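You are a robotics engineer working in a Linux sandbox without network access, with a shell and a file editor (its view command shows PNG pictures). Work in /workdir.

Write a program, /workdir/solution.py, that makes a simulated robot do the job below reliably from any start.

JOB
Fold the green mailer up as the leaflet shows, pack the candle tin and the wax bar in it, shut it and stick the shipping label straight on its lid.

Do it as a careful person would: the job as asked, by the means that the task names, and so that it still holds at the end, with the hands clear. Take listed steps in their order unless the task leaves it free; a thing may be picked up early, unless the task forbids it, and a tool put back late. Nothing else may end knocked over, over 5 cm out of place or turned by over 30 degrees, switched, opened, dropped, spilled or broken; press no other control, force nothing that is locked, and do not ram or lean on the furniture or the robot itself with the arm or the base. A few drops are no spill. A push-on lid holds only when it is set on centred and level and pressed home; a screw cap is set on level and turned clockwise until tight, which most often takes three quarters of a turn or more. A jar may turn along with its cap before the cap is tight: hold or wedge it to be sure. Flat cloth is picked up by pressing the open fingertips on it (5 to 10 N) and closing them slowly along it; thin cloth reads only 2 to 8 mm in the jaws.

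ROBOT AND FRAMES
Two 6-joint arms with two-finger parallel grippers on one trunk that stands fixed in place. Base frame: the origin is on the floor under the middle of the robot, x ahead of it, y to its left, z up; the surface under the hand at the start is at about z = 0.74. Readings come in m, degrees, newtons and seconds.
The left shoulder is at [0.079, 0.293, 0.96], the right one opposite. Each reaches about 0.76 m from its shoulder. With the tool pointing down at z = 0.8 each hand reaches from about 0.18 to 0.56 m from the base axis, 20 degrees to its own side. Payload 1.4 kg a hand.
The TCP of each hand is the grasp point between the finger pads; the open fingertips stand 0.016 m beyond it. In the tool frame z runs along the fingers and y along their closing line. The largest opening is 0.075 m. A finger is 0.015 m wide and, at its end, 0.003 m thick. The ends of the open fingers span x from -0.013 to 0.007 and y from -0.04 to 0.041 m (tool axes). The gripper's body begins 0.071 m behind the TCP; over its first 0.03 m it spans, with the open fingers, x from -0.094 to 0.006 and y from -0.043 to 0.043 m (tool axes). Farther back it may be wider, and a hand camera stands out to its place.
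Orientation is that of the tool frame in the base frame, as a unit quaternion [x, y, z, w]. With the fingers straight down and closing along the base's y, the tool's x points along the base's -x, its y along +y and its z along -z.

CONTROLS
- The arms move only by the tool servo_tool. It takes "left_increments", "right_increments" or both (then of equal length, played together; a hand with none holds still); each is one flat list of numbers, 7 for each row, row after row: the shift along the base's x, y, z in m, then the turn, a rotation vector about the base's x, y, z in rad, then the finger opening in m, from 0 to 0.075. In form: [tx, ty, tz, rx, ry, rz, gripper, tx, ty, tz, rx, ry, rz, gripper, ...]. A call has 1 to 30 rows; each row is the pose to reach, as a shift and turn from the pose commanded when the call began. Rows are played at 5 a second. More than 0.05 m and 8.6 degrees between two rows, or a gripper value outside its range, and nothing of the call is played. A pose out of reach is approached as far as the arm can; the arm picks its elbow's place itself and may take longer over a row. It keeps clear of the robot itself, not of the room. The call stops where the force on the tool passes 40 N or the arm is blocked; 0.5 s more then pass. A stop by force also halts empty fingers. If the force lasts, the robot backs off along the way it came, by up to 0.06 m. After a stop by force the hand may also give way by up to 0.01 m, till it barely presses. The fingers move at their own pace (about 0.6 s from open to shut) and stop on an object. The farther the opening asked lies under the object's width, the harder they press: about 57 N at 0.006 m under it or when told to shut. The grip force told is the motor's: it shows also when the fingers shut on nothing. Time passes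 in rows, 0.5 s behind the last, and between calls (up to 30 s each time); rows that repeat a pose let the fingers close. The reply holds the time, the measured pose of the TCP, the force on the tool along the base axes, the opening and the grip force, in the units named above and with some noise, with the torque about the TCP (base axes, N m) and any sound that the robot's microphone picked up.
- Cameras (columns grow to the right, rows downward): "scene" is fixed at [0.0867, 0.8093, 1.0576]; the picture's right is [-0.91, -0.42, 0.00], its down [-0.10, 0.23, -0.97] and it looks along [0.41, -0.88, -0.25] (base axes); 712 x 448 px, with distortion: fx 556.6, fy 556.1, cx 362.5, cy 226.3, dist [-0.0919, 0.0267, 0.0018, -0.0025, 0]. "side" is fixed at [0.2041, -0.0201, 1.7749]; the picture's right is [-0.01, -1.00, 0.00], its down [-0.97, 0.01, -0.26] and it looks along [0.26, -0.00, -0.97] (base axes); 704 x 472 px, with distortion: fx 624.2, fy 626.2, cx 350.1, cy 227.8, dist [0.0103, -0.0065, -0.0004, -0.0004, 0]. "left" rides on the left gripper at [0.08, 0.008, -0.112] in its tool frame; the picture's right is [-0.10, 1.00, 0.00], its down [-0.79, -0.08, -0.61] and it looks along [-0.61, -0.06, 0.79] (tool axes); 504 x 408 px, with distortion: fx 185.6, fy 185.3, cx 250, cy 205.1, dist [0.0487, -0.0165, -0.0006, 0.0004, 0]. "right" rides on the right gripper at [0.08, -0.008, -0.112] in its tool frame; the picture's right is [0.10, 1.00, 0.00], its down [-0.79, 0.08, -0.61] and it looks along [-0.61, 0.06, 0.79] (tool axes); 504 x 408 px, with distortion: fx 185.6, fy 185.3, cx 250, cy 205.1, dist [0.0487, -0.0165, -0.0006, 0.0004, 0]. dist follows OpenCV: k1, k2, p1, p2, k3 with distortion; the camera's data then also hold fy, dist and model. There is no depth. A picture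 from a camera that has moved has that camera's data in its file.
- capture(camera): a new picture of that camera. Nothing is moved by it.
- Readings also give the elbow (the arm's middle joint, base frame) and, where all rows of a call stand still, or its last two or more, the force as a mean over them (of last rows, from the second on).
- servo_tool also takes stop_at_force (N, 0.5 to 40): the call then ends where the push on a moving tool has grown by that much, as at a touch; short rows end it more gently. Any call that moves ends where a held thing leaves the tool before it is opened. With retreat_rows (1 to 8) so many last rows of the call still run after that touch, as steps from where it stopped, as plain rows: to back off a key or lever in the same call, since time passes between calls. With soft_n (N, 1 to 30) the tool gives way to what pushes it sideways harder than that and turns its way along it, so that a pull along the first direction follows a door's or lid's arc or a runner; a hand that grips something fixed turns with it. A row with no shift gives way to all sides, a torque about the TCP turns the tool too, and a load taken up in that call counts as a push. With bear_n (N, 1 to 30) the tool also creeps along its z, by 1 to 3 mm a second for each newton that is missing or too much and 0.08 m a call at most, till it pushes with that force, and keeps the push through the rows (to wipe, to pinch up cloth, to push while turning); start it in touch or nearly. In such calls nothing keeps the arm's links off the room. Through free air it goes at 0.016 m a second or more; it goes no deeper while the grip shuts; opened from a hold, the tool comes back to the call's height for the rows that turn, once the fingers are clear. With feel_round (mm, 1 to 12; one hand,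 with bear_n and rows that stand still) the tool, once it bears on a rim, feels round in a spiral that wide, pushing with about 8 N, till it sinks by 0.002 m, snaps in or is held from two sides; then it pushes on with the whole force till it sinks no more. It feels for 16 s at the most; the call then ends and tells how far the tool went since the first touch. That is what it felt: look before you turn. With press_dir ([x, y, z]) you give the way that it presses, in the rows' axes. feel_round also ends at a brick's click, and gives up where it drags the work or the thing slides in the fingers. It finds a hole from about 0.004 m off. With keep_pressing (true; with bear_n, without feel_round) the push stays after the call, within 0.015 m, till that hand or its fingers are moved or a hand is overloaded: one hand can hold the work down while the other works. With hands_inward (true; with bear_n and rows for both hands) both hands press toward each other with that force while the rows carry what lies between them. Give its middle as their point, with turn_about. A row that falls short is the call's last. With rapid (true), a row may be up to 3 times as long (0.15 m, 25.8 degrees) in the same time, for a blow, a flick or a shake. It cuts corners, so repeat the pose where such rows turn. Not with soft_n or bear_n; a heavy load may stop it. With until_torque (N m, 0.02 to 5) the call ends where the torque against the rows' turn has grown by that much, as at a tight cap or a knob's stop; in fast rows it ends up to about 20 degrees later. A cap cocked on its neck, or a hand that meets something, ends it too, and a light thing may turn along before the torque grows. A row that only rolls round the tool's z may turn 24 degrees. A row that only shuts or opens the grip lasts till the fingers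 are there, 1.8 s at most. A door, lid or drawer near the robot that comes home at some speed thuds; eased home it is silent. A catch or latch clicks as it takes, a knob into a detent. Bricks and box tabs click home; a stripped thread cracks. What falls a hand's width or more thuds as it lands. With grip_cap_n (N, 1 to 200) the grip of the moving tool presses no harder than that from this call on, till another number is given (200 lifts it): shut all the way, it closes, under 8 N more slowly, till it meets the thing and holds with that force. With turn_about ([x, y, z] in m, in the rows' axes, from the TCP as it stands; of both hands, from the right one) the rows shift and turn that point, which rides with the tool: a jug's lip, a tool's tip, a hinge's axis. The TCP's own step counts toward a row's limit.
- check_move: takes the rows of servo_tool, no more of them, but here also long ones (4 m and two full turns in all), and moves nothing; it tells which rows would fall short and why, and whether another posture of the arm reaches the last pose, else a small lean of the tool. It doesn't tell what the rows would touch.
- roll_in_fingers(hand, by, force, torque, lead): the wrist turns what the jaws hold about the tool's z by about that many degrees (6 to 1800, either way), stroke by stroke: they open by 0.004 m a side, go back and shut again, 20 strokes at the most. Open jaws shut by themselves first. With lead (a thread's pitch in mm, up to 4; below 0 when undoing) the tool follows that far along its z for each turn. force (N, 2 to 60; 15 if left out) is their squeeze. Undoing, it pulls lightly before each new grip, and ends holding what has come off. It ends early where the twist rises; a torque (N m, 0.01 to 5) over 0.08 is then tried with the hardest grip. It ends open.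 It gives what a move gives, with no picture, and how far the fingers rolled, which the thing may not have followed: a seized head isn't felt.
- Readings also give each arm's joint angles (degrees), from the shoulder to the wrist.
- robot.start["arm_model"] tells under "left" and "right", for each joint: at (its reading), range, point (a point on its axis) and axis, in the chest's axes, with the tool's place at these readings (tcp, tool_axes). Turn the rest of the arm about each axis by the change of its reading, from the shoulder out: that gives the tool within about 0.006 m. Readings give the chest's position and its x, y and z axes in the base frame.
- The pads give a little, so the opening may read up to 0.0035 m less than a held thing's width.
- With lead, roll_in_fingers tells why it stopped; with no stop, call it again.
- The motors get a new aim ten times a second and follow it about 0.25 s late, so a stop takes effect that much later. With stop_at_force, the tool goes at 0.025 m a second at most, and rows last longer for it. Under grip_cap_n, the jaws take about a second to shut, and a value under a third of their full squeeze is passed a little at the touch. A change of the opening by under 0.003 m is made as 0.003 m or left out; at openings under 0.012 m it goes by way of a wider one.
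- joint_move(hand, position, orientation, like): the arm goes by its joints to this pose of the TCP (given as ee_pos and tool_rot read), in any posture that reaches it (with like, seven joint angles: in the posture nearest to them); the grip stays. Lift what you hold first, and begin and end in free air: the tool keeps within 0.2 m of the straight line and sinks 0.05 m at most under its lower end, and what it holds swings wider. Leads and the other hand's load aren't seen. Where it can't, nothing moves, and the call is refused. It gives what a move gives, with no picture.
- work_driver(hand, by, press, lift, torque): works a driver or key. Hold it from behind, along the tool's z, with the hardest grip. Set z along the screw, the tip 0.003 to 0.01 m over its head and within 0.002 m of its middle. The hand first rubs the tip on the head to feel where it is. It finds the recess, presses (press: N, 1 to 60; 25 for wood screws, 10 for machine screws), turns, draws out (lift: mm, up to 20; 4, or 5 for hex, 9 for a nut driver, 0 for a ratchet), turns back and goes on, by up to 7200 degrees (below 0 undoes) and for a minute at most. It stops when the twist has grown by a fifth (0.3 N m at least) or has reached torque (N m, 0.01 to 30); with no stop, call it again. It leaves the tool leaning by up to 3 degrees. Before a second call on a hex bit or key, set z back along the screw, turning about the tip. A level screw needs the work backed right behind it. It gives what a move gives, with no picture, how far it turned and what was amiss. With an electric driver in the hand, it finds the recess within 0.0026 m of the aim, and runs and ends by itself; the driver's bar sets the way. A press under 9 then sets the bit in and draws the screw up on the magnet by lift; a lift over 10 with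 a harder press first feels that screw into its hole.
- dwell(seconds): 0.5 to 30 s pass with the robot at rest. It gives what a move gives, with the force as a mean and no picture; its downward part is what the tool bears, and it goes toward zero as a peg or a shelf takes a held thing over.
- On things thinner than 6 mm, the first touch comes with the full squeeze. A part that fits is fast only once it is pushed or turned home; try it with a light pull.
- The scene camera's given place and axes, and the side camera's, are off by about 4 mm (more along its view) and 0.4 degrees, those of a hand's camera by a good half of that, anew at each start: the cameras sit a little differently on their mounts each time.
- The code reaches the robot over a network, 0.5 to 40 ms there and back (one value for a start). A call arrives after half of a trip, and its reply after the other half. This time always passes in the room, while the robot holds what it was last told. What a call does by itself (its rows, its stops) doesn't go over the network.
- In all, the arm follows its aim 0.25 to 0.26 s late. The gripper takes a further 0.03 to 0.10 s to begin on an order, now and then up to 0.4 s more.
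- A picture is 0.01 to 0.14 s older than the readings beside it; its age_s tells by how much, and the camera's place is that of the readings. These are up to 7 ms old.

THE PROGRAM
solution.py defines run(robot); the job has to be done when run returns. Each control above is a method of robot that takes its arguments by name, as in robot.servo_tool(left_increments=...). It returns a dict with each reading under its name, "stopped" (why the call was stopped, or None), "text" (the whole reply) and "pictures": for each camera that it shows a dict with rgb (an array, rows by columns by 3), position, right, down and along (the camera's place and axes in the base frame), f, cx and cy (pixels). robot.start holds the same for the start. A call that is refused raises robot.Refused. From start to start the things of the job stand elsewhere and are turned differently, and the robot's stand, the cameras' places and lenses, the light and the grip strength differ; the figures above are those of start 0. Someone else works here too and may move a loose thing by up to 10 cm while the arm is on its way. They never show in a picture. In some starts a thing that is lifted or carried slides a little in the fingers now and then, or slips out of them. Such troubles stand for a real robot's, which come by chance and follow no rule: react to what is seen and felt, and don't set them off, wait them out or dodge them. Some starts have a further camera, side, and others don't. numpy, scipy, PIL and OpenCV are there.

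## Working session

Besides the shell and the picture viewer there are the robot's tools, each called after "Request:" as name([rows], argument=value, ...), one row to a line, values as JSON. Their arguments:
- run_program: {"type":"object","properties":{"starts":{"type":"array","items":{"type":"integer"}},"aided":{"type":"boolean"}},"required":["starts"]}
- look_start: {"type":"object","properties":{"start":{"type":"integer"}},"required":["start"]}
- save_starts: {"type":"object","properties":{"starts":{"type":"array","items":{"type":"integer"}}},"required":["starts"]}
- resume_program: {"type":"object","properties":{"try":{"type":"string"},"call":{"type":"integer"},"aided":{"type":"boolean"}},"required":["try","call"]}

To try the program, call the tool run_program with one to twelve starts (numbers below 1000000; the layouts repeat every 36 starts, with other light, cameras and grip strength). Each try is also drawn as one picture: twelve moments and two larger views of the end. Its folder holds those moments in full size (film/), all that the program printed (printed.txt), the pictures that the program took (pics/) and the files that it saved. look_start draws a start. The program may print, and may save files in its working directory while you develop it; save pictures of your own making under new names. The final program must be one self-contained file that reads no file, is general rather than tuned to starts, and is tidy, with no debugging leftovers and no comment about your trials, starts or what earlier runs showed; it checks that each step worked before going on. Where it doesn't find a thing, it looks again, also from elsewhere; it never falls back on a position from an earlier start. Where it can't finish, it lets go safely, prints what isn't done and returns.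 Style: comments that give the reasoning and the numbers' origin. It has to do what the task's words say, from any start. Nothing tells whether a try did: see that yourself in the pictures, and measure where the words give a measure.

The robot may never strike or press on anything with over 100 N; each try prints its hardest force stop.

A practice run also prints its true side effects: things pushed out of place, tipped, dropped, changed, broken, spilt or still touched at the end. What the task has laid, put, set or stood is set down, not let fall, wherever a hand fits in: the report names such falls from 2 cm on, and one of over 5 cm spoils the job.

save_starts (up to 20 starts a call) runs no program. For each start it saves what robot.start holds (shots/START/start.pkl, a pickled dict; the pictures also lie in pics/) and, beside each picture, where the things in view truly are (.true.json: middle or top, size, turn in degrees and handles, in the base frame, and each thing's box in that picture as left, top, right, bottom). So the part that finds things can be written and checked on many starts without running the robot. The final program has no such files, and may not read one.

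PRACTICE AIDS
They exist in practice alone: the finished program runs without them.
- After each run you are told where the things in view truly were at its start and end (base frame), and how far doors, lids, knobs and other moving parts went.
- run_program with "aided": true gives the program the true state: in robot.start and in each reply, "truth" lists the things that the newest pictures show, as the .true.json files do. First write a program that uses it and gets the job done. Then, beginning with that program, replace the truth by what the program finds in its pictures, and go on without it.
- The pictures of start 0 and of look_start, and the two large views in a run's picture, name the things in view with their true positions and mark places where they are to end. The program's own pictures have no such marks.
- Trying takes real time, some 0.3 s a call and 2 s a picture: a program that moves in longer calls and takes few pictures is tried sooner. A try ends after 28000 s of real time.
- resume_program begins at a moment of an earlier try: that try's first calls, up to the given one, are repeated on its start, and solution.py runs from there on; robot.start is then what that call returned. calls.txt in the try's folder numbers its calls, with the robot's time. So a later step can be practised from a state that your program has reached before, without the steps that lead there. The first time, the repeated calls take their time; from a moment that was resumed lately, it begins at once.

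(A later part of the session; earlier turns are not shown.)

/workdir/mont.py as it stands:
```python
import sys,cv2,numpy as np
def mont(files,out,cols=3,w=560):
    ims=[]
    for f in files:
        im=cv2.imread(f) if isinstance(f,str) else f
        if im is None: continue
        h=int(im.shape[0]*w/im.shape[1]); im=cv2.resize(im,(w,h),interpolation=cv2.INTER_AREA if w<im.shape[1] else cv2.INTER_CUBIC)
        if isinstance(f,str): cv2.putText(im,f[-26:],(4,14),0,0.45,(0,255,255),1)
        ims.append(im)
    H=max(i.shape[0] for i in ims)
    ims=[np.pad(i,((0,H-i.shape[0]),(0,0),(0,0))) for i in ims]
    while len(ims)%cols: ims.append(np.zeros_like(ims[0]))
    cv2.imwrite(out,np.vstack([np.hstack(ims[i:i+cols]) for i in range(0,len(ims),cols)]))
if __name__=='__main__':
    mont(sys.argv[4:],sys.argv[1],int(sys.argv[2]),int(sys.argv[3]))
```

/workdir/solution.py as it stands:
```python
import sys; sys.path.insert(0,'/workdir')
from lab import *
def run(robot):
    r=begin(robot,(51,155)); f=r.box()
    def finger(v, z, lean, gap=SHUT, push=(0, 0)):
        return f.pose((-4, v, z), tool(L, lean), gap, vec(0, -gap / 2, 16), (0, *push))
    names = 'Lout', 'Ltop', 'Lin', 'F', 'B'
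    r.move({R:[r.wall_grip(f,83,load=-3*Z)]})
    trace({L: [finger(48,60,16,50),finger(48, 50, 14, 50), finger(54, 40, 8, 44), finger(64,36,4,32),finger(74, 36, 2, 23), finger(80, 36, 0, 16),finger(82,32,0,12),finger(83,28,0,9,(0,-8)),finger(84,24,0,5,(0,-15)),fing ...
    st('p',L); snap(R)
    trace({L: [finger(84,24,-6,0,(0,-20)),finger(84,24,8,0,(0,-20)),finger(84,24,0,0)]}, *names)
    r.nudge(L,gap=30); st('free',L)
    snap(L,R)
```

```bash
cd /workdir && ls && wc -l src/*.py lab.py solution.py && cat src/a_model.py
```

```text
__pycache__
cfit.py
cfit0.py
dev.py
dry.py
exp_a.py
exp_b.py
exp_c.py
geo.py
ident.py
kin.py
kin0.py
lab.py
last.sh
lay.py
mont.py
pics
pnp0.py
runs
shots
show.sh
solution.py
spheres.pkl
src
start0
summ.py
t_fric.py
t_see.py
t_stiff.py
v
  181 src/a_model.py
  262 src/b_see.py
  161 src/c_move.py
  239 src/d_job.py
   87 lab.py
   13 solution.py
  943 total
"""Fold the green mailer, pack it, shut it and label it.

Lengths are in mm and angles in degrees, except at the robot's interface.  The box frame has
its origin under the middle of the floor panel, u towards the lid, v to the left, z up.
"""
import re
from collections import namedtuple

import cv2
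import numpy as np
from scipy.ndimage import map_coordinates
from scipy.spatial.transform import Rotation

L, R = "left", "right"
SIGN = {L: 1, R: -1}
OTHER = {L: R, R: L}
X, Y, Z = np.eye(3)
TABLE = 740.0


class Trouble(Exception):
    """A step did not work and could not be put right."""


def vec(*a):
    return np.array(a, float)


def unit(a):
    return a / np.linalg.norm(a, axis=-1, keepdims=True)


def sin(a):
    return np.sin(np.radians(a))


def cos(a):
    return np.cos(np.radians(a))


def rot(v):
    """Matrix of a rotation vector in degrees."""
    return cv2.Rodrigues(np.radians(v))[0]


def rotvec(m):
    return np.degrees(Rotation.from_matrix(m).as_rotvec())


# ------------------------------------------------------------------------------ the blank

def blank_panels():
    """(name, parent, point on the crease, direction away from it, outline) of each panel.

    The outlines were measured in rectified hand-camera pictures of the flat blank.
    """
    def whole(half):
        return half + [(u, -v) for u, v in half[::-1]]

    panels = [
        ("floor", None, (0, 0), (1, 0), whole([(46.5, 93), (-46.5, 93)])),
        ("front", "floor", (-46.5, 0), (-1, 0),
         whole([(-46.5, 90), (-109.5, 90), (-109.5, 11), (-101, 7), (-98.5, 0.1)])),
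        ("back", "floor", (46.5, 0), (1, 0), whole([(109.5, 90), (46.5, 90)])),
        ("lid", "back", (109.5, 0), (1, 0), whole([(199, 82.5), (109.5, 82.5)])),
        ("tuck", "lid", (199, 0), (1, 0),
         whole([(255, 57), (253.5, 64.7), (249, 71), (242.7, 75.5), (235, 77), (199, 77)])),
    ]
    ear = [(106, 90), (106, 108), (91, 132), (52, 132), (50, 128), (50, 90)]
    wing = [(191, 82.5), (173, 136), (148, 136), (136, 127), (125, 115), (116, 100), (111, 82.5)]
    for side, s in SIGN.items():
        for name, parent, v0, outline in (
                ("front ear", "front", 90, [(-u, v) for u, v in ear[::-1]]),
                ("back ear", "back", 90, ear),
                ("wing", "lid", 82.5, wing),
                ("outer", "floor", 93, [(48, 93), (48, 156), (-48, 156), (-48, 93)]),
                ("top", side + " outer", 156, [(44, 156), (44, 163), (-44, 163), (-44, 156)]),
                ("inner", side + " top", 163, [(44, 163), (41.5, 224), (-41.5, 224), (-44, 163)])):
            panels.append((f"{side} {name}", parent, (0, s * v0), (0, s),
                           [(u, s * v) for u, v in outline[::s]]))
    return panels


PANELS = blank_panels()
PANEL = {p[0]: k for k, p in enumerate(PANELS)}
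HALF_CARD = 1.5
CHART_ZERO = 260


def blank_chart():
    """The flat blank as a picture of panel numbers, a pixel a mm, -1 where there is no card."""
    chart = np.full((2 * CHART_ZERO, 2 * CHART_ZERO), -1, np.int16)
    for k, panel in enumerate(PANELS):
        corners = np.round((np.array(panel[4])[:, ::-1] + CHART_ZERO) * 16).astype(np.int32)
        cv2.fillPoly(chart, [corners], k, shift=4)
    return chart


def blank_rim(spacing=4.0):
    """Points along the panels' borders: panel number, place and outward direction."""
    rim = []
    for k, panel in enumerate(PANELS):
        corners = np.c_[panel[4], np.zeros(len(panel[4]))]
        for a, b in zip(corners, np.roll(corners, -1, 0)):
            n = int(np.linalg.norm(b - a) / spacing)
            rim += [(k, a + (b - a) * (i + 1) / (n + 1), np.cross(unit(b - a), Z))
                    for i in range(n if n > 1 else 0)]
    return [np.array(column) for column in zip(*rim)]


CHART = blank_chart()
RIM_PANEL, RIM, RIM_OUT = blank_rim()


def panel_poses(box, creases):
    """Rotation and shift that take each panel from the flat blank into the base frame."""
    turn = rot(box[5] * Z) @ rot(vec(box[3], box[4], 0))
    turns, shifts = [turn], [box[:3] + HALF_CARD * turn[:, 2]]
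    for (_, parent, point, (du, dv), _), angle in zip(PANELS[1:], creases):
        k, point = PANEL[parent], vec(*point, 0)
        turns.append(turns[k] @ rot(angle * vec(dv, -du, 0)))
        shifts.append(shifts[k] + (turns[k] - turns[-1]) @ point)
    return np.array(turns), np.array(shifts)


def meets_card(eye, rays, poses):
    """Which of these lines of sight meet the card."""
    hit = np.zeros(len(rays), bool)
    for k, (turn, shift) in enumerate(zip(*poses)):
        start, way = (eye - shift) @ turn, rays @ turn
        for face in (-HALF_CARD, HALF_CARD):
            far = (face - start[2]) / (way[:, 2] + 1e-12)
            uv = start[:2] + far[:, None] * way[:, :2] + CHART_ZERO + 0.5
            uv = np.clip(uv, 0, 2 * CHART_ZERO - 1).astype(int)
            hit |= (far > 0) & (CHART[uv[:, 0], uv[:, 1]] == k)
    return hit


# ------------------------------------------------------------------------------ the arms

TIP = vec(0, 0, 16)


def joint_axes(hand, place, turn):
    """Axes of the six joints and a point on each, with the tool at this pose.

    The link lengths are those of the robot's arm model; the elbow is always up.
    """
    shoulder = vec(60, 300 * SIGN[hand], 960)
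    wrist = place + turn @ vec(-44, 0, -166.6)
    out = unit((wrist - shoulder) * vec(1, 1, 0))
    across = np.cross(Z, out)
    down = unit(turn[:, 2] - (turn[:, 2] @ across) * across)
    upper, lower = shoulder + 20 * out, wrist - 74 * down
    span = np.linalg.norm(lower - upper)
    bend = np.arccos(np.clip((264 ** 2 + span ** 2 - 252.2 ** 2) / (2 * 264 * span), -1, 1))
    elbow = upper + 264 * rot(-np.degrees(bend) * across) @ unit(lower - upper)
    axes = [Z, across, across, across, np.cross(down, across), turn[:, 2]]
    return np.array(axes), np.array([shoulder, upper, elbow, lower, wrist, wrist])


def bent(axes, points, errors):
    """Rotation and shift of the hand when the joints are off by these errors."""
    turn, shift = np.eye(3), np.zeros(3)
    for axis, point, error in list(zip(axes, points, errors))[::-1]:
        step = rot(axis * error)
        turn, shift = step @ turn, step @ (shift - point) + point
    return turn, shift


def strain(axes, points, tip, force):
    """By how much the soft joints lag their command when the fingertips push with this force."""
    stiffness = vec(4, 3.5, 2.5, 0.35, 0.3, 0.16)  # N m a degree, from the readings under load
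    return np.cross(axes, tip - points) @ force / 1000 / stiffness


def overshot(hand, place, turn, force):
    """The command that makes the fingertips push with this force at this pose."""
    axes, points = joint_axes(hand, place, turn)
    extra, shift = bent(axes, points, strain(axes, points, place + turn @ TIP, force))
    return extra @ place + shift, extra @ turn
```

```bash
cd /workdir && cat src/c_move.py
```

```text
# ------------------------------------------------------------------------------ moving

# TCP, orientation, opening, and the force in N that the fingertips push with there.
Way = namedtuple("Way", "place turn gap load")


def tool(hand, side=0, ahead=0, twist=0):
    """Orientation of a hand that points down, its wrist leaning to its own side and back.

    With twist 0 the jaws close along v and the fingers' broad backs face the lid; with twist 90
    they close along u and the backs face the other hand.
    """
    s = SIGN[hand]
    return rot(-ahead * Y) @ rot(-s * side * X) @ rot(-s * twist * Z) @ np.diag([-1.0, 1, -1])


class Frame:
    """A level frame on the table: where the box is, or where it is to be."""

    def __init__(self, x, y, yaw=0.0, lift=0.0):
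        self.origin, self.yaw, self.turn = vec(x, y, TABLE + lift), yaw, rot(yaw * Z)
        self.u, self.v = self.turn[:, 0], self.turn[:, 1]

    def at(self, u, v, z=0):
        return self.origin + self.turn @ vec(u, v, z)

    def local(self, point):
        return (point - self.origin) @ self.turn

    def shifted(self, u=0, v=0, z=0):
        x, y, height = self.at(u, v, z)
        return Frame(x, y, self.yaw, height - TABLE)

    def pose(self, point, turn, gap, part=TIP, load=(0, 0, 0)):
        """Waypoint that has this part of the tool at this point."""
        return Way(self.at(*point) - self.turn @ turn @ part, self.turn @ turn, gap,
                   self.turn @ vec(*load))


class Rig:
    """The robot's controls, in true poses."""

    def __init__(self, robot):
        self.robot, self.belief = robot, Belief()
        self.read, self.force, self.width = {}, {}, {}
        self.note(robot.start)
        self.aim = {hand: (*self.read[hand], self.width[hand]) for hand in SIGN}
        self.goal = {hand: Way(*self.aim[hand], np.zeros(3)) for hand in SIGN}
        self.fixed = [name for name in robot.start["pictures"] if name not in SIGN]

    def note(self, reply):
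        self.reply = reply
        for hand in SIGN:
            self.read[hand] = (1000 * vec(*reply[hand + "_ee_pos"]),
                               Rotation.from_quat(reply[hand + "_tool_rot"]).as_matrix())
            self.force[hand] = vec(*reply[hand + "_force"])
            self.width[hand] = 1000 * reply[hand + "_finger_gap"]

    def point(self, hand, part=TIP):
        """Where this part of the tool truly is."""
        place, turn = self.belief.true_pose(hand, *self.read[hand], self.goal[hand].load)
        return place + turn @ part

    def box(self):
        return Frame(self.belief["x"], self.belief["y"], self.belief["yaw"])

    def play(self, ways, step=30.0, **options):
        """Take the hands through these waypoints, as read, together; tells if they got through."""
        rows = {hand: [self.aim[hand]] for hand in ways}
        for goals in zip(*ways.values()):
            self.goal.update(zip(ways, goals))
            legs = {}
            for hand, goal in zip(ways, goals):
                place, turn = overshot(hand, goal.place, goal.turn, goal.load)
                last = rows[hand][-1]
                legs[hand] = place - last[0], rotvec(turn @ last[1].T), goal.gap - last[2]
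            count = 1 + int(max(max(np.linalg.norm(shift) / step, np.linalg.norm(turn) / 7)
                                for shift, turn, _ in legs.values()))
            for hand, (shift, turn, opening) in legs.items():
                place, first, gap = rows[hand][-1]
                rows[hand] += [(place + f * shift, rot(f * turn) @ first, gap + f * opening)
                               for f in np.arange(1, count + 1) / count]
        return self.send({hand: rows[hand][1:] for hand in ways}, options)

    def send(self, rows, options):
        """Play these (place, turn, opening) rows, in as many calls as it takes."""
        while any(rows.values()):
            for hand in rows:
                place, turn, _ = self.aim[hand]
                options[hand + "_increments"] = [
                    float(x) for row in rows[hand][:30]
                    for x in (*(row[0] - place) / 1000, *np.radians(rotvec(row[1] @ turn.T)),
                              np.clip(row[2] / 1000, 0, 0.075))]
                self.aim[hand] = rows[hand][:30][-1]
            self.note(self.robot.servo_tool(**options))
            stop, done = self.reply["stopped"], 30
            if stop:  # both arms now take their measured pose for their command
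                wanted = dict(self.aim)
                self.aim = {hand: (*self.read[hand], self.aim[hand][2]) for hand in SIGN}
                row = re.search(r"row (\d+)", stop)
                if "left the tool" not in stop or not row or min(w[2] for w in wanted.values()) == 0:
                    self.goal = {hand: Way(*self.aim[hand], np.zeros(3)) for hand in SIGN}
                    return False
                # Card that was only caught between open jaws has come free: go on.
                count, done = len(next(iter(rows.values()))), max(0, int(row[1]) - 2)
                rows = {hand: rows.get(hand, [wanted[hand]] * count) for hand in SIGN}
            rows = {hand: rows[hand][done:] for hand in rows}
        return True

    def as_read(self, hand, way):
        return Way(*self.belief.read_pose(hand, way.place, way.turn, way.load), way.gap, way.load)

    def move(self, ways, **options):
        """Take the hands through these true waypoints: {hand: [Way, ...]}."""
        return self.play({hand: [self.as_read(hand, way) for way in ways[hand]] for hand in ways},
                         **options)

    def nudge(self, hand, shift=0.0, **changes):
        """Go on from the last waypoint by this shift, or with another gap or load."""
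        goal = self.goal[hand]
        return self.play({hand: [goal._replace(place=goal.place + shift, **changes)]})

    def settle(self, goals, rounds=2):
        """Go to these poses in free air, and make up for what the joints' friction leaves undone."""
        goals = {hand: self.as_read(hand, way) for hand, way in goals.items()}
        self.play({hand: [way] for hand, way in goals.items()})
        for _ in range(rounds):
            ways = {}
            for hand, way in goals.items():
                shift, twist = way.place - self.read[hand][0], rotvec(way.turn @ self.read[hand][1].T)
                if np.linalg.norm(shift) > 1.2 or np.linalg.norm(twist) > 1:
                    ways[hand] = [way._replace(place=self.goal[hand].place + 0.8 * shift.clip(-12, 12),
                                               turn=rot(0.8 * twist.clip(-4, 4)) @ self.goal[hand].turn)]
            if ways:
                self.play(ways)

    def press(self, hand, force, step=1.5, most=21):
        """Lower a hand in small steps till it touches, then press down with this force."""
        for _ in range(int(most / step)):
            self.nudge(hand, -step * Z)
            if self.force[hand][2] > 6.5:  # going down through free air reads 2 to 4 N
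                place, turn = self.read[hand]
                return self.play({hand: [Way(place, turn, self.goal[hand].gap, -force * Z)]})
        return False

    def picture(self, camera):
        pic = Picture(camera, self.robot.capture(camera=camera)["pictures"][camera])
        if camera in SIGN:
            self.belief.take_in(pic, *self.read[camera], self.goal[camera].load)
        else:
            self.belief.take_in(pic)
        return pic

    def look(self, *cameras, slid=0.0):
        """Fit the box in new pictures; it may have slid by so many mm since the last ones."""
        self.belief.loosen("box", vec(slid, slid, 0, 0, 0, slid / 3))
        pics = [self.picture(camera) for camera in cameras]
        self.belief.fit(pics)
        return pics
```

```bash
cd /workdir && cat src/d_job.py && cat lab.py && cat solution.py && cat show.sh
```

```text
# ------------------------------------------------------------------------------ the job

SHUT = 3  # opening at which the fingers act as one without squeezing each other


class Job(Rig):

    def find_box(self):
        pics = [self.picture(camera) for camera in self.fixed]
        (x, y, yaw), _ = find_blank(pics)
        self.belief.expect("box", (x, y, TABLE, 0, 0, yaw), (8, 8, 0.3, 0.2, 0.2, 3))
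        self.belief.fit(pics)
        self.look(L)
        self.look(R)

    def drag(self, goal):
        """Slide the flat blank with a fingertip on each outer wall."""
        def spots(f, z, load=(0, 0, 0)):
            return {h: f.pose((0, SIGN[h] * 125, z), tool(h, 10, 0, 30), SHUT, load=load) for h in SIGN}

        self.move({h: [way] for h, way in spots(self.box(), 45).items()})
        self.look(L, R)
        f = self.box()
        self.settle(spots(f, 8), 1)
        for hand in SIGN:
            self.press(hand, 8)
        shift, turn = goal.origin - f.origin, goal.yaw - f.yaw
        ways = {}
        for hand in SIGN:
            start, ways[hand] = self.goal[hand], []
            for share in np.linspace(0, 1, 8):
                swing = (rot(share * turn * Z) - np.eye(3)) @ f.v * SIGN[hand] * 125
                way = unit(shift + np.radians(turn) * np.cross(Z, f.v) * SIGN[hand] * 125)
                ways[hand].append(start._replace(place=start.place + share * shift + swing,
                                                 load=start.load + 6 * way))
        self.play(ways, step=8)
        st('drag', L, R)  #dbg
        self.play({h: [self.goal[h]._replace(load=0 * Z)] for h in SIGN})
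        self.play({h: [self.goal[h]._replace(place=self.goal[h].place + 35 * Z)] for h in SIGN})
        self.belief.expect("box", (*goal.origin, 0, 0, goal.yaw), (8, 8, 0.3, 0.2, 0.2, 3))
        self.look(L, R, *self.fixed)

    def wall_grip(self, f, wall, floor=0, load=(0, 0, 0), gap=0):
        """The right hand's hold on the front wall, with wall and floor at these angles to the table."""
        v, up, lean = self.hold
        point = vec(46.5, v, HALF_CARD) - 93 * vec(cos(floor), 0, -sin(floor)) - up * vec(cos(wall), 0, -sin(wall))
        return f.pose(point, tool(R, lean, 90 - wall, 90), gap, vec(6, 0, 16), load)

    def prise_ear(self):
        """Bend the right front ear up by its edge, while the left hand holds the floor down."""
        hold, turn, pad = tool(L, 32, 0, 30), tool(R, 10), vec(0, -15, 16)
        f = self.box()
        self.move({L: [f.pose((0, 25, 30), hold, SHUT)], R: [f.pose((-73, -139, 20), turn, 30, pad)]})
        self.look(L, R, slid=2)
        self.settle({L: self.box().pose((0, 25, 8), hold, SHUT)}, 1)
        self.press(L, 15)
        self.look(R, slid=2)
        f = self.box()
        self.settle({R: f.pose((-73, -136.5, 4), turn, 30, pad)})
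        self.press(R, 5, 1)
        start, pull = self.goal[R], self.goal[L]._replace(load=-15 * Z - 7 * f.v)
        self.play({L: [pull._replace(place=pull.place - 19 * f.v)]}, step=3)
        st('pull', R, L)  #dbg

        def edge(angle, push, down=0):
            along = cos(angle) * f.v - sin(angle) * Z
            return start._replace(place=start.place + 42 * (f.v - along), load=push * along - down * Z)

        self.play({R: [edge(0, 17, 6)]}, step=6)
        st('pre', R, L)  #dbg
        self.play({R: [edge(angle, 17) for angle in (0, 3, 6, 10, 15, 20, 25, 30, 35, 40, 45, 50)]}, step=3)
        st('e50', R, L)  #dbg
        self.nudge(L, 12 * f.v, load=-17 * Z)
        self.play({R: [edge(35, 8), edge(25, 0)]}, step=8)
        self.nudge(R, -18 * f.v + 15 * Z)
        self.belief.expect("right front ear", 17, 8)
        self.look(R, slid=5)
        mark()  #dbg

    def start_front(self):
        """Raise the front wall by its ear until it stays clear of the table."""
        def pad(f, reach, wall=0, gap=24, height=None):
            point = vec(-32, -90 - reach * cos(42), reach * sin(42) if height is None else height)
            return f.pose(vec(-46.5, 0, 0) + rot(wall * Y) @ point, 
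                          rot(wall * Y) @ tool(R, 45) @ rot(-(3 + wall / 3) * Y), gap, vec(0, -gap / 2, 16),
                          wall / 8 * vec(sin(wall), 0, cos(wall)))

        f = self.box()
        self.settle({R: pad(f, 70, height=6)})
        self.move({R: [pad(f, 50, height=3.5), pad(f, 25, height=6), pad(f, 18, height=9)]}, step=8)
        st('under', R, L)  #dbg
        self.move({R: [pad(f, 18, gap=6)]})
        self.nudge(R, gap=0)
        st('grip', R, L)  #dbg
        snap(R)  #dbg
        self.move({R: [pad(f, 18, wall, 0) for wall in (12, 24, 36, 50)]})
        st('w55', R, L)  #dbg
        snap('scene')  #dbg
        self.move({R: [pad(f, 18, wall, 0) for wall in (35, 18)]})
        self.nudge(R, gap=20)
        self.nudge(R, -35 * self.goal[R].turn[:, 2])
        st('off', R, L)  #dbg
        self.belief.expect("front", 22, 8)
        self.belief.expect("right front ear", 20, 10)

    def raise_front(self):
        turn = tool(R, 38, 10, 90)

        def pad(f, angle, depth, push=0, gap=70):
            along, across = vec(cos(angle), 0, -sin(angle)), vec(sin(angle), 0, cos(angle))
            return f.pose(vec(-46.5, -45, 0) - 63 * along, turn, gap, vec(6, gap / 2, 16 - depth),
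                          push * along + (1.5 + angle / 22) * across * (depth > 0))

        self.move({R: [pad(self.box().shifted(-8, -50), 15, -45), pad(self.box().shifted(-8), 15, -20)]})
        self.look(R, "scene", slid=4)
        mark()  #dbg
        f, angle = self.box(), self.belief["front"]
        if angle < 8:
            raise Trouble("the front wall stayed down")
        depth = min(63 * sin(angle) - 3, 12)
        self.settle({R: pad(f.shifted(-8), angle, depth)._replace(load=0 * Z)}, 1)
        self.move({R: [pad(f, angle, depth, 7)] + [pad(f, a, depth, 7) for a in (angle + 5, 30, 37, 45)]}, step=6)
        st('s45', R)  #dbg
        self.move({R: [pad(f, 55, 17, 4, 60), pad(f, 65, 22, 0, 45), pad(f, 75, 26, 0, 28),
                       pad(f, 80, 28, 0, 14)]}, step=8)
        st('s80', R)  #dbg
        self.hold = (-45, 36, 38)
        self.move({R: [self.wall_grip(f, 80, gap=4)]})
        self.nudge(R, gap=0)
        st('grip', R)  #dbg
        tip = f.local(self.point(R, vec(6, 0, 16)))
        self.hold = (tip[1], (tip[2] - HALF_CARD) / sin(80), 38)
        self.nudge(L, load=0 * Z)
        self.nudge(L, 25 * Z + 10 * f.v)
        self.belief.expect("front", 80, 4)
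        self.look(L, R, *self.fixed, slid=2)
        mark()  #dbg

    def raise_back(self):
        """Hold the lid down and carry the floor up and over it."""
        f, hold = self.box(), tool(L, 45, 0, 0)
        self.move({L: [f.pose((132, 50, 30), hold, SHUT)]})
        self.settle({L: f.pose((132, 50, 10), hold, SHUT)}, 1)
        self.press(L, 18)

        def over(floor, pushing=True):
            along, across = vec(cos(floor), 0, -sin(floor)), vec(sin(floor), 0, cos(floor))
            return self.wall_grip(f, 80 + 0.22 * floor, floor, 3 * along + pushing * floor / 13 * across)

        self.move({R: [over(a) for a in (15, 30, 45, 60, 75, 90)]})
        st('b90', R, L)  #dbg
        snap('scene')  #dbg
        self.move({R: [over(a) for a in (102, 112)]})
        st('b114', R, L)  #dbg
        snap('scene')  #dbg
        self.move({R: [over(a, False) for a in (100, 85, 70, 55)]})
        self.nudge(L, load=0 * Z)
        self.play({L: [self.goal[L]._replace(place=self.goal[L].place + shift)
                       for shift in (15 * Z + 10 * f.v, 60 * Z + 130 * f.v)]})
        st('off', R, L)  #dbg
        self.move({R: [over(a, False) for a in (40, 20)] + [self.wall_grip(f, 80)]})
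        self.move({R: [self.wall_grip(f, a, load=(70 - a) / 7 * Z) for a in (92, 104, 117)]})
        st('over', R)  #dbg
        self.move({R: [self.wall_grip(f, a, load=-3 * Z) for a in (104, 90)]})
        st('back', R)  #dbg
        self.belief.expect("front", 90, 4)
        self.belief.expect("back", 55, 8)
        self.belief.loosen("lid", 5)
        self.look(L, *self.fixed, slid=10)
        mark()  #dbg

    def follow(self, *cameras):
        """The box stands where the right hand holds it; pictures tell the rest."""
        v, up, _ = self.hold
        tip, across = self.point(R, vec(6, 0, 16)), self.point(R, Y) - self.point(R, 0 * Y)
        yaw, wall = np.degrees(np.arctan2(-across[1], -across[0])), np.degrees(np.arccos(-across[2]))
        x, y, _ = tip - rot(yaw * Z) @ vec(-46.5 - up * cos(wall), v, 0)
        self.belief.expect("box", (x, y, TABLE, 0, 0, yaw), (4, 4, 0.7, 0.5, 0.5, 2))
        self.belief.expect("front", wall, 2)
        self.look(*cameras)

    def fold_ear(self, hand, wall):
        """Push an ear round with one fingertip."""
        s, end = SIGN[hand], 1 if wall == "back" else -1

        def behind(ear, reach=33, off=6, force=0, up=0):
            angle = self.belief[wall] + (end > 0) * min(ear / 6, 6)
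            hinge, inward = vec(end * cos(angle), 0, sin(angle)), vec(-end * sin(angle), 0, cos(angle))
            along, face = cos(ear) * s * Y + sin(ear) * inward, sin(ear) * s * Y - cos(ear) * inward
            point = vec(end * 46.5, s * 90, up) + (30 if end > 0 else 34) * hinge + reach * along + off * face
            turn = tool(hand, 42, min(25, ear / 2.4)) if end > 0 else tool(hand, 25)
            return self.box().pose(point, turn, SHUT, load=-force * face)

        clear = (26, 9) if end > 0 else (18, 0)
        self.move({hand: [behind(0, 70, 20, up=50)]})
        self.follow(hand, *self.fixed)
        self.move({hand: [behind(0, reach, clear[0], up=clear[1]) for reach in (60, 26)]})
        trace({hand: [behind(ear, force=1 + ear / 50) for ear in range(0, 141, 20)]}, 'Lfe', 'Lbe', 'B', 'Lwing', step=10)
        snap('scene')  #dbg
        self.move({hand: [behind(90), behind(70, off=14), behind(60, 45, 25, up=45)]})
        self.belief.expect(f"{hand} {wall} ear", 78, 8)

    def fold_left(self):
        self.move({R: [self.wall_grip(Frame(375, self.belief["y"]), 90, load=-3 * Z)]})
        self.fold_ear(L, "front")
        self.fold_ear(L, "back")
        self.follow(L, *self.fixed)
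        mark()  #dbg

    def roll_side(self):
        f = self.box()

        def finger(v, z, lean, gap=SHUT, push=(0, 0)):
            return f.pose((-8, v, z), tool(L, lean), gap, vec(0, -gap / 2, 16), (0, *push))

        names = 'Lout', 'Ltop', 'Lin', 'Lfe', 'Lbe', 'F', 'B'
        self.move({R: [self.wall_grip(f.shifted(z=115), 66)], L: [finger(265, 70, 45)]})
        self.move({L: [finger(265, 28, 45), finger(200, 28, 45)]})
        self.move({R: [self.wall_grip(f.shifted(z=z), a, load=-3 * Z) for z, a in ((80, 68), (50, 74), (20, 84), (0, 92))],
               L: [finger(185, 25, 45), finger(165, 25, 45), finger(150, 27, 45), finger(138, 35, 45)]})
        self.move({L: [finger(120, 47, 42), finger(99, 53, 38, push=(-2, 0)), finger(99, 100, 35, push=(-2, 0)),
                   finger(78, 100, 30, push=(-2, 0)), finger(60, 90, 25, 25, (-2, 0)), finger(50, 70, 20, 48, (-1, -1))]})
        mark()  #dbg
        trace({L: [finger(50, 52, 14, 48), finger(58, 38, 8, 40), finger(72, 32, 3, 26), finger(83, 32, 0, 14)]}, *names)
        self.play({L: [self.goal[L]._replace(gap=0)]}, grip_cap_n=10)
        st('pinch', R, L)  #dbg
        for load in (8, 14, 20):
            self.nudge(L, -3 * Z, load=-load * Z)
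            st('down', L)  #dbg
        self.play({L: [self.goal[L]._replace(load=0 * Z)]}, grip_cap_n=200)
        st('pinch', R, L)  #dbg
        self.nudge(L, gap=30)
        self.nudge(L, 70 * Z)
        st('free', R, L)  #dbg
        self.move({R: [self.wall_grip(f, 90, gap=45)]})
        st('free', R, L)  #dbg
        snap('scene', L)  #dbg
"""development wrapper: builds the sources, logs, keeps pictures"""
import glob,sys,pickle,os,re
for _f in sorted(glob.glob('/workdir/src/*.py')): exec(compile(open(_f).read(),_f,'exec'))
np.set_printoptions(precision=1,suppress=True,linewidth=200)
DRY=False; TRUTH={}; RIG=None
SH={'green mailer ':'','left':'L','right':'R',' front ear':'fe',' back ear':'be',' inner wall':'in',' outer wall':'out',' wall top':'top',' lid wing':'wing','front wall':'F','back wall':'B','tuck flap':'tuck',' inner':'in',' outer':'out',' top':'top',' wing':'wing','front':'F','back':'B'}
def short(n):
    for k,v in SH.items(): n=n.replace(k,v)
    return n
LONG={short(n):n for n in PANEL}
def ints(a): return '('+' '.join('%.0f'%x for x in a)+')'
def state(rig,now):
    B=rig.belief; o=[]
    for s,n in list(LONG.items())[1:]:
        t=now.get(s,{}).get('now'); e=B[n]
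        if abs(e)>1.5 or (t is not None and abs(t)>1.5): o.append('%s=%.0f'%(s,e)+('' if t is None else '/%.0f'%t)+('?' if B.spread(n)>3 else ''))
    m=now.get('green mailer'); b=B['box']
    return ' '.join(o)+' box'+ints(b-[0,0,TABLE,0,0,0])+('' if not m else '/'+ints([*(1000*vec(*m['centre'])-[0,0,741.5]),m['tilt'],m['yaw']+90]))
def tstate(now):
    m=now.get('green mailer')
    return ' '.join('%s=%.0f'%(s,t['now']) for s,t in now.items() if abs(t.get('now',0))>1.5)+('' if not m else ' '+ints([*(1000*vec(*m['centre'])-[0,0,741.5]),m['tilt'],m['yaw']+90]))
def line():
    f=sys._getframe()
    while f and ('c_move' in f.f_code.co_filename or 'lab.py' in f.f_code.co_filename or 'dry.py' in f.f_code.co_filename or f.f_code.co_filename=='<string>'): f=f.f_back
    return '%s:%d'%(f.f_code.co_name,f.f_lineno) if f else ''
def overlay(B,pic,name):
    k=2 if pic.camera in SIGN else 3
    im=cv2.resize(pic.rgb[:,:,::-1],None,fx=k,fy=k,interpolation=cv2.INTER_CUBIC); T,S=B.poses()
    pa,pt,_=B.outline(pic); P=np.einsum('nij,nj->ni',T[pa],pt)+S[pa]
    for p in pic.project(P): cv2.circle(im,tuple(int(x) for x in (p+0.5)*k),1,(0,0,255),-1)
    if pic.camera not in SIGN:
        c=(pic.project(B['box'][:3]+50*Z)*k).astype(int); x=np.clip(c[0]-504,0,im.shape[1]-1008); y=np.clip(c[1]-408,0,im.shape[0]-816); im=im[y:y+816,x:x+1008]
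    os.makedirs('ov',exist_ok=True); cv2.imwrite('ov/%s.jpg'%name,im)
class Spy:
    def __init__(s,robot): s.r=robot; s.start=robot.start; s.Refused=robot.Refused; s.n=0; s.now={}; s.fresh={}
    def __getattr__(s,name):
        def call(**kw):
            r=getattr(s.r,name)(**kw); s.n+=1
            if r.get('truth'):
                s.now={short(t['name']):t for t in r['truth']}; TRUTH.update(s.now); s.fresh.update(s.now)
            if name!='capture':
                s.fresh=dict(s.now)
                ex={k:v for k,v in r.items() if not k.startswith(('chest','truth','pictures','text','time','stopped','stops so')) and not k.endswith(('_ee_pos','_tool_rot','force','_torque','_gap','angles','_elbow','z of')) and v}
                if ex: print('  EXTRA',s.n,line(),str(ex)[:170])
                if r['stopped']: print('  STOP',s.n,line(),r['stopped'][:110])
            return r
        return call
_fit=Belief.fit
def fit(self,pics):
    if DRY: return 999
    before=pickle.dumps((self.x,self.cov,self.posture)); n=_fit(self,pics); s=RIG.robot
    print('  see',s.n,line(),''.join(p.camera[:2] for p in pics),n,state(RIG,s.fresh))
    for p in pics: overlay(self,p,'%03d_%s'%(s.n,p.camera))
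    pickle.dump((before,[(p.camera,p.rgb,p.focal,p.centre,p.read,getattr(p,'joints',None),getattr(p,'strain',None)) for p in pics],dict(s.fresh)),open('ov/%03d.pkl'%s.n,'wb'))
    return n
Belief.fit=fit
def st(tag,*hands):
    r=RIG; f=r.box(); o=[]
    for h in hands: o.append('%s%s lag%s F%s g%.0f'%(h[0],ints(f.local(r.point(h))),ints(r.goal[h].place-r.read[h][0]),ints(r.force[h]),r.width[h]))
    print(tag,r.robot.n,*o,'|',tstate(r.robot.now))
def snap(*cams):
    """pictures that are only looked at"""
    if DRY: return
    for c in cams or RIG.fixed:
        p=Picture(c,RIG.robot.capture(camera=c)['pictures'][c])
        if c in SIGN: p.joints=joint_axes(c,*RIG.read[c]); p.strain=strain(*p.joints,RIG.read[c][0],RIG.goal[c].load)
        p.turn,p.eye=RIG.belief.camera_pose(p,RIG.belief.x); overlay(RIG.belief,p,'%03d_%s'%(RIG.robot.n,c))
    print('  snap',RIG.robot.n,tstate(RIG.robot.fresh))
def mark():
    """state for resuming after the last call"""
    if not DRY: pickle.dump({k:v for k,v in RIG.__dict__.items() if k not in('robot','reply')},open('mark%03d.pkl'%RIG.robot.n,'wb')); print('MARK',RIG.robot.n)
def begin(robot,resume=None,cls=None):
    global RIG
    cls=cls or globals().get('Job',Rig)
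    if not DRY: sys.stdout=open('log.txt','w',buffering=1)
    spy=Spy(robot)
    if resume:
        RIG=cls.__new__(cls); RIG.__dict__.update(pickle.load(open(glob.glob('/workdir/runs/%03d_*/mark%03d.pkl'%resume)[0],'rb'))); RIG.robot=spy; spy.n=resume[1]
        if DRY: robot.st={h:(RIG.aim[h][0]/1000,RIG.aim[h][1],RIG.aim[h][2]/1000) for h in SIGN}
    else: RIG=cls(spy)
    return RIG
def trace(ways,*names,**kw):
    """like move, a call for each waypoint, with one short line each"""
    r=RIG
    for i in range(len(next(iter(ways.values())))):
        r.move({h:[w[i]] for h,w in ways.items()},**kw); f=r.box(); now=r.robot.now; m=now.get('green mailer')
        print('  t',r.robot.n,*['%s%s F%s'%(h[0],ints(f.local(r.point(h))),ints(r.force[h])) for h in ways],*['%s=%.0f'%(n,now[n]['now']) for n in names if n in now],'' if not m else ints([*(1000*vec(*m['centre'])-[0,0,741.5]),m['tilt'],m['yaw']+90]))
import sys; sys.path.insert(0,'/workdir')
from lab import *
def run(robot):
    r=begin(robot,(51,155)); f=r.box()
    def finger(v, z, lean, gap=SHUT, push=(0, 0)):
        return f.pose((-4, v, z), tool(L, lean), gap, vec(0, -gap / 2, 16), (0, *push))
    names = 'Lout', 'Ltop', 'Lin', 'F', 'B'
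    r.move({R:[r.wall_grip(f,83,load=-3*Z)]})
    trace({L: [finger(48,60,16,50),finger(48, 50, 14, 50), finger(54, 40, 8, 44), finger(64,36,4,32),finger(74, 36, 2, 23), finger(80, 36, 0, 16),finger(82,32,0,12),finger(83,28,0,9,(0,-8)),finger(84,24,0,5,(0,-15)),finger(84,24,0,0,(0,-25))]}, *names)
    st('p',L); snap(R)
    trace({L: [finger(84,24,-6,0,(0,-20)),finger(84,24,8,0,(0,-20)),finger(84,24,0,0)]}, *names)
    r.nudge(L,gap=30); st('free',L)
    snap(L,R)
#!/bin/bash
# show.sh ncols pattern... : log of the newest run, and a montage of its overlays
cd /workdir; R=${RUN:-$(./last.sh)}; echo $R; [ -z "$NOLOG" ] && { cat $R/log.txt | tail -${TAIL:-200}; grep -A12 Traceback $R/printed.txt | tail -8; }
N=$1; shift; F=""; for p in "$@"; do F="$F $(ls $R/ov/*$p*.jpg)"; done; [ -n "$F" ] && python3 mont.py v/a.png $N $((${W:-1500}/$N)) $F; true
```

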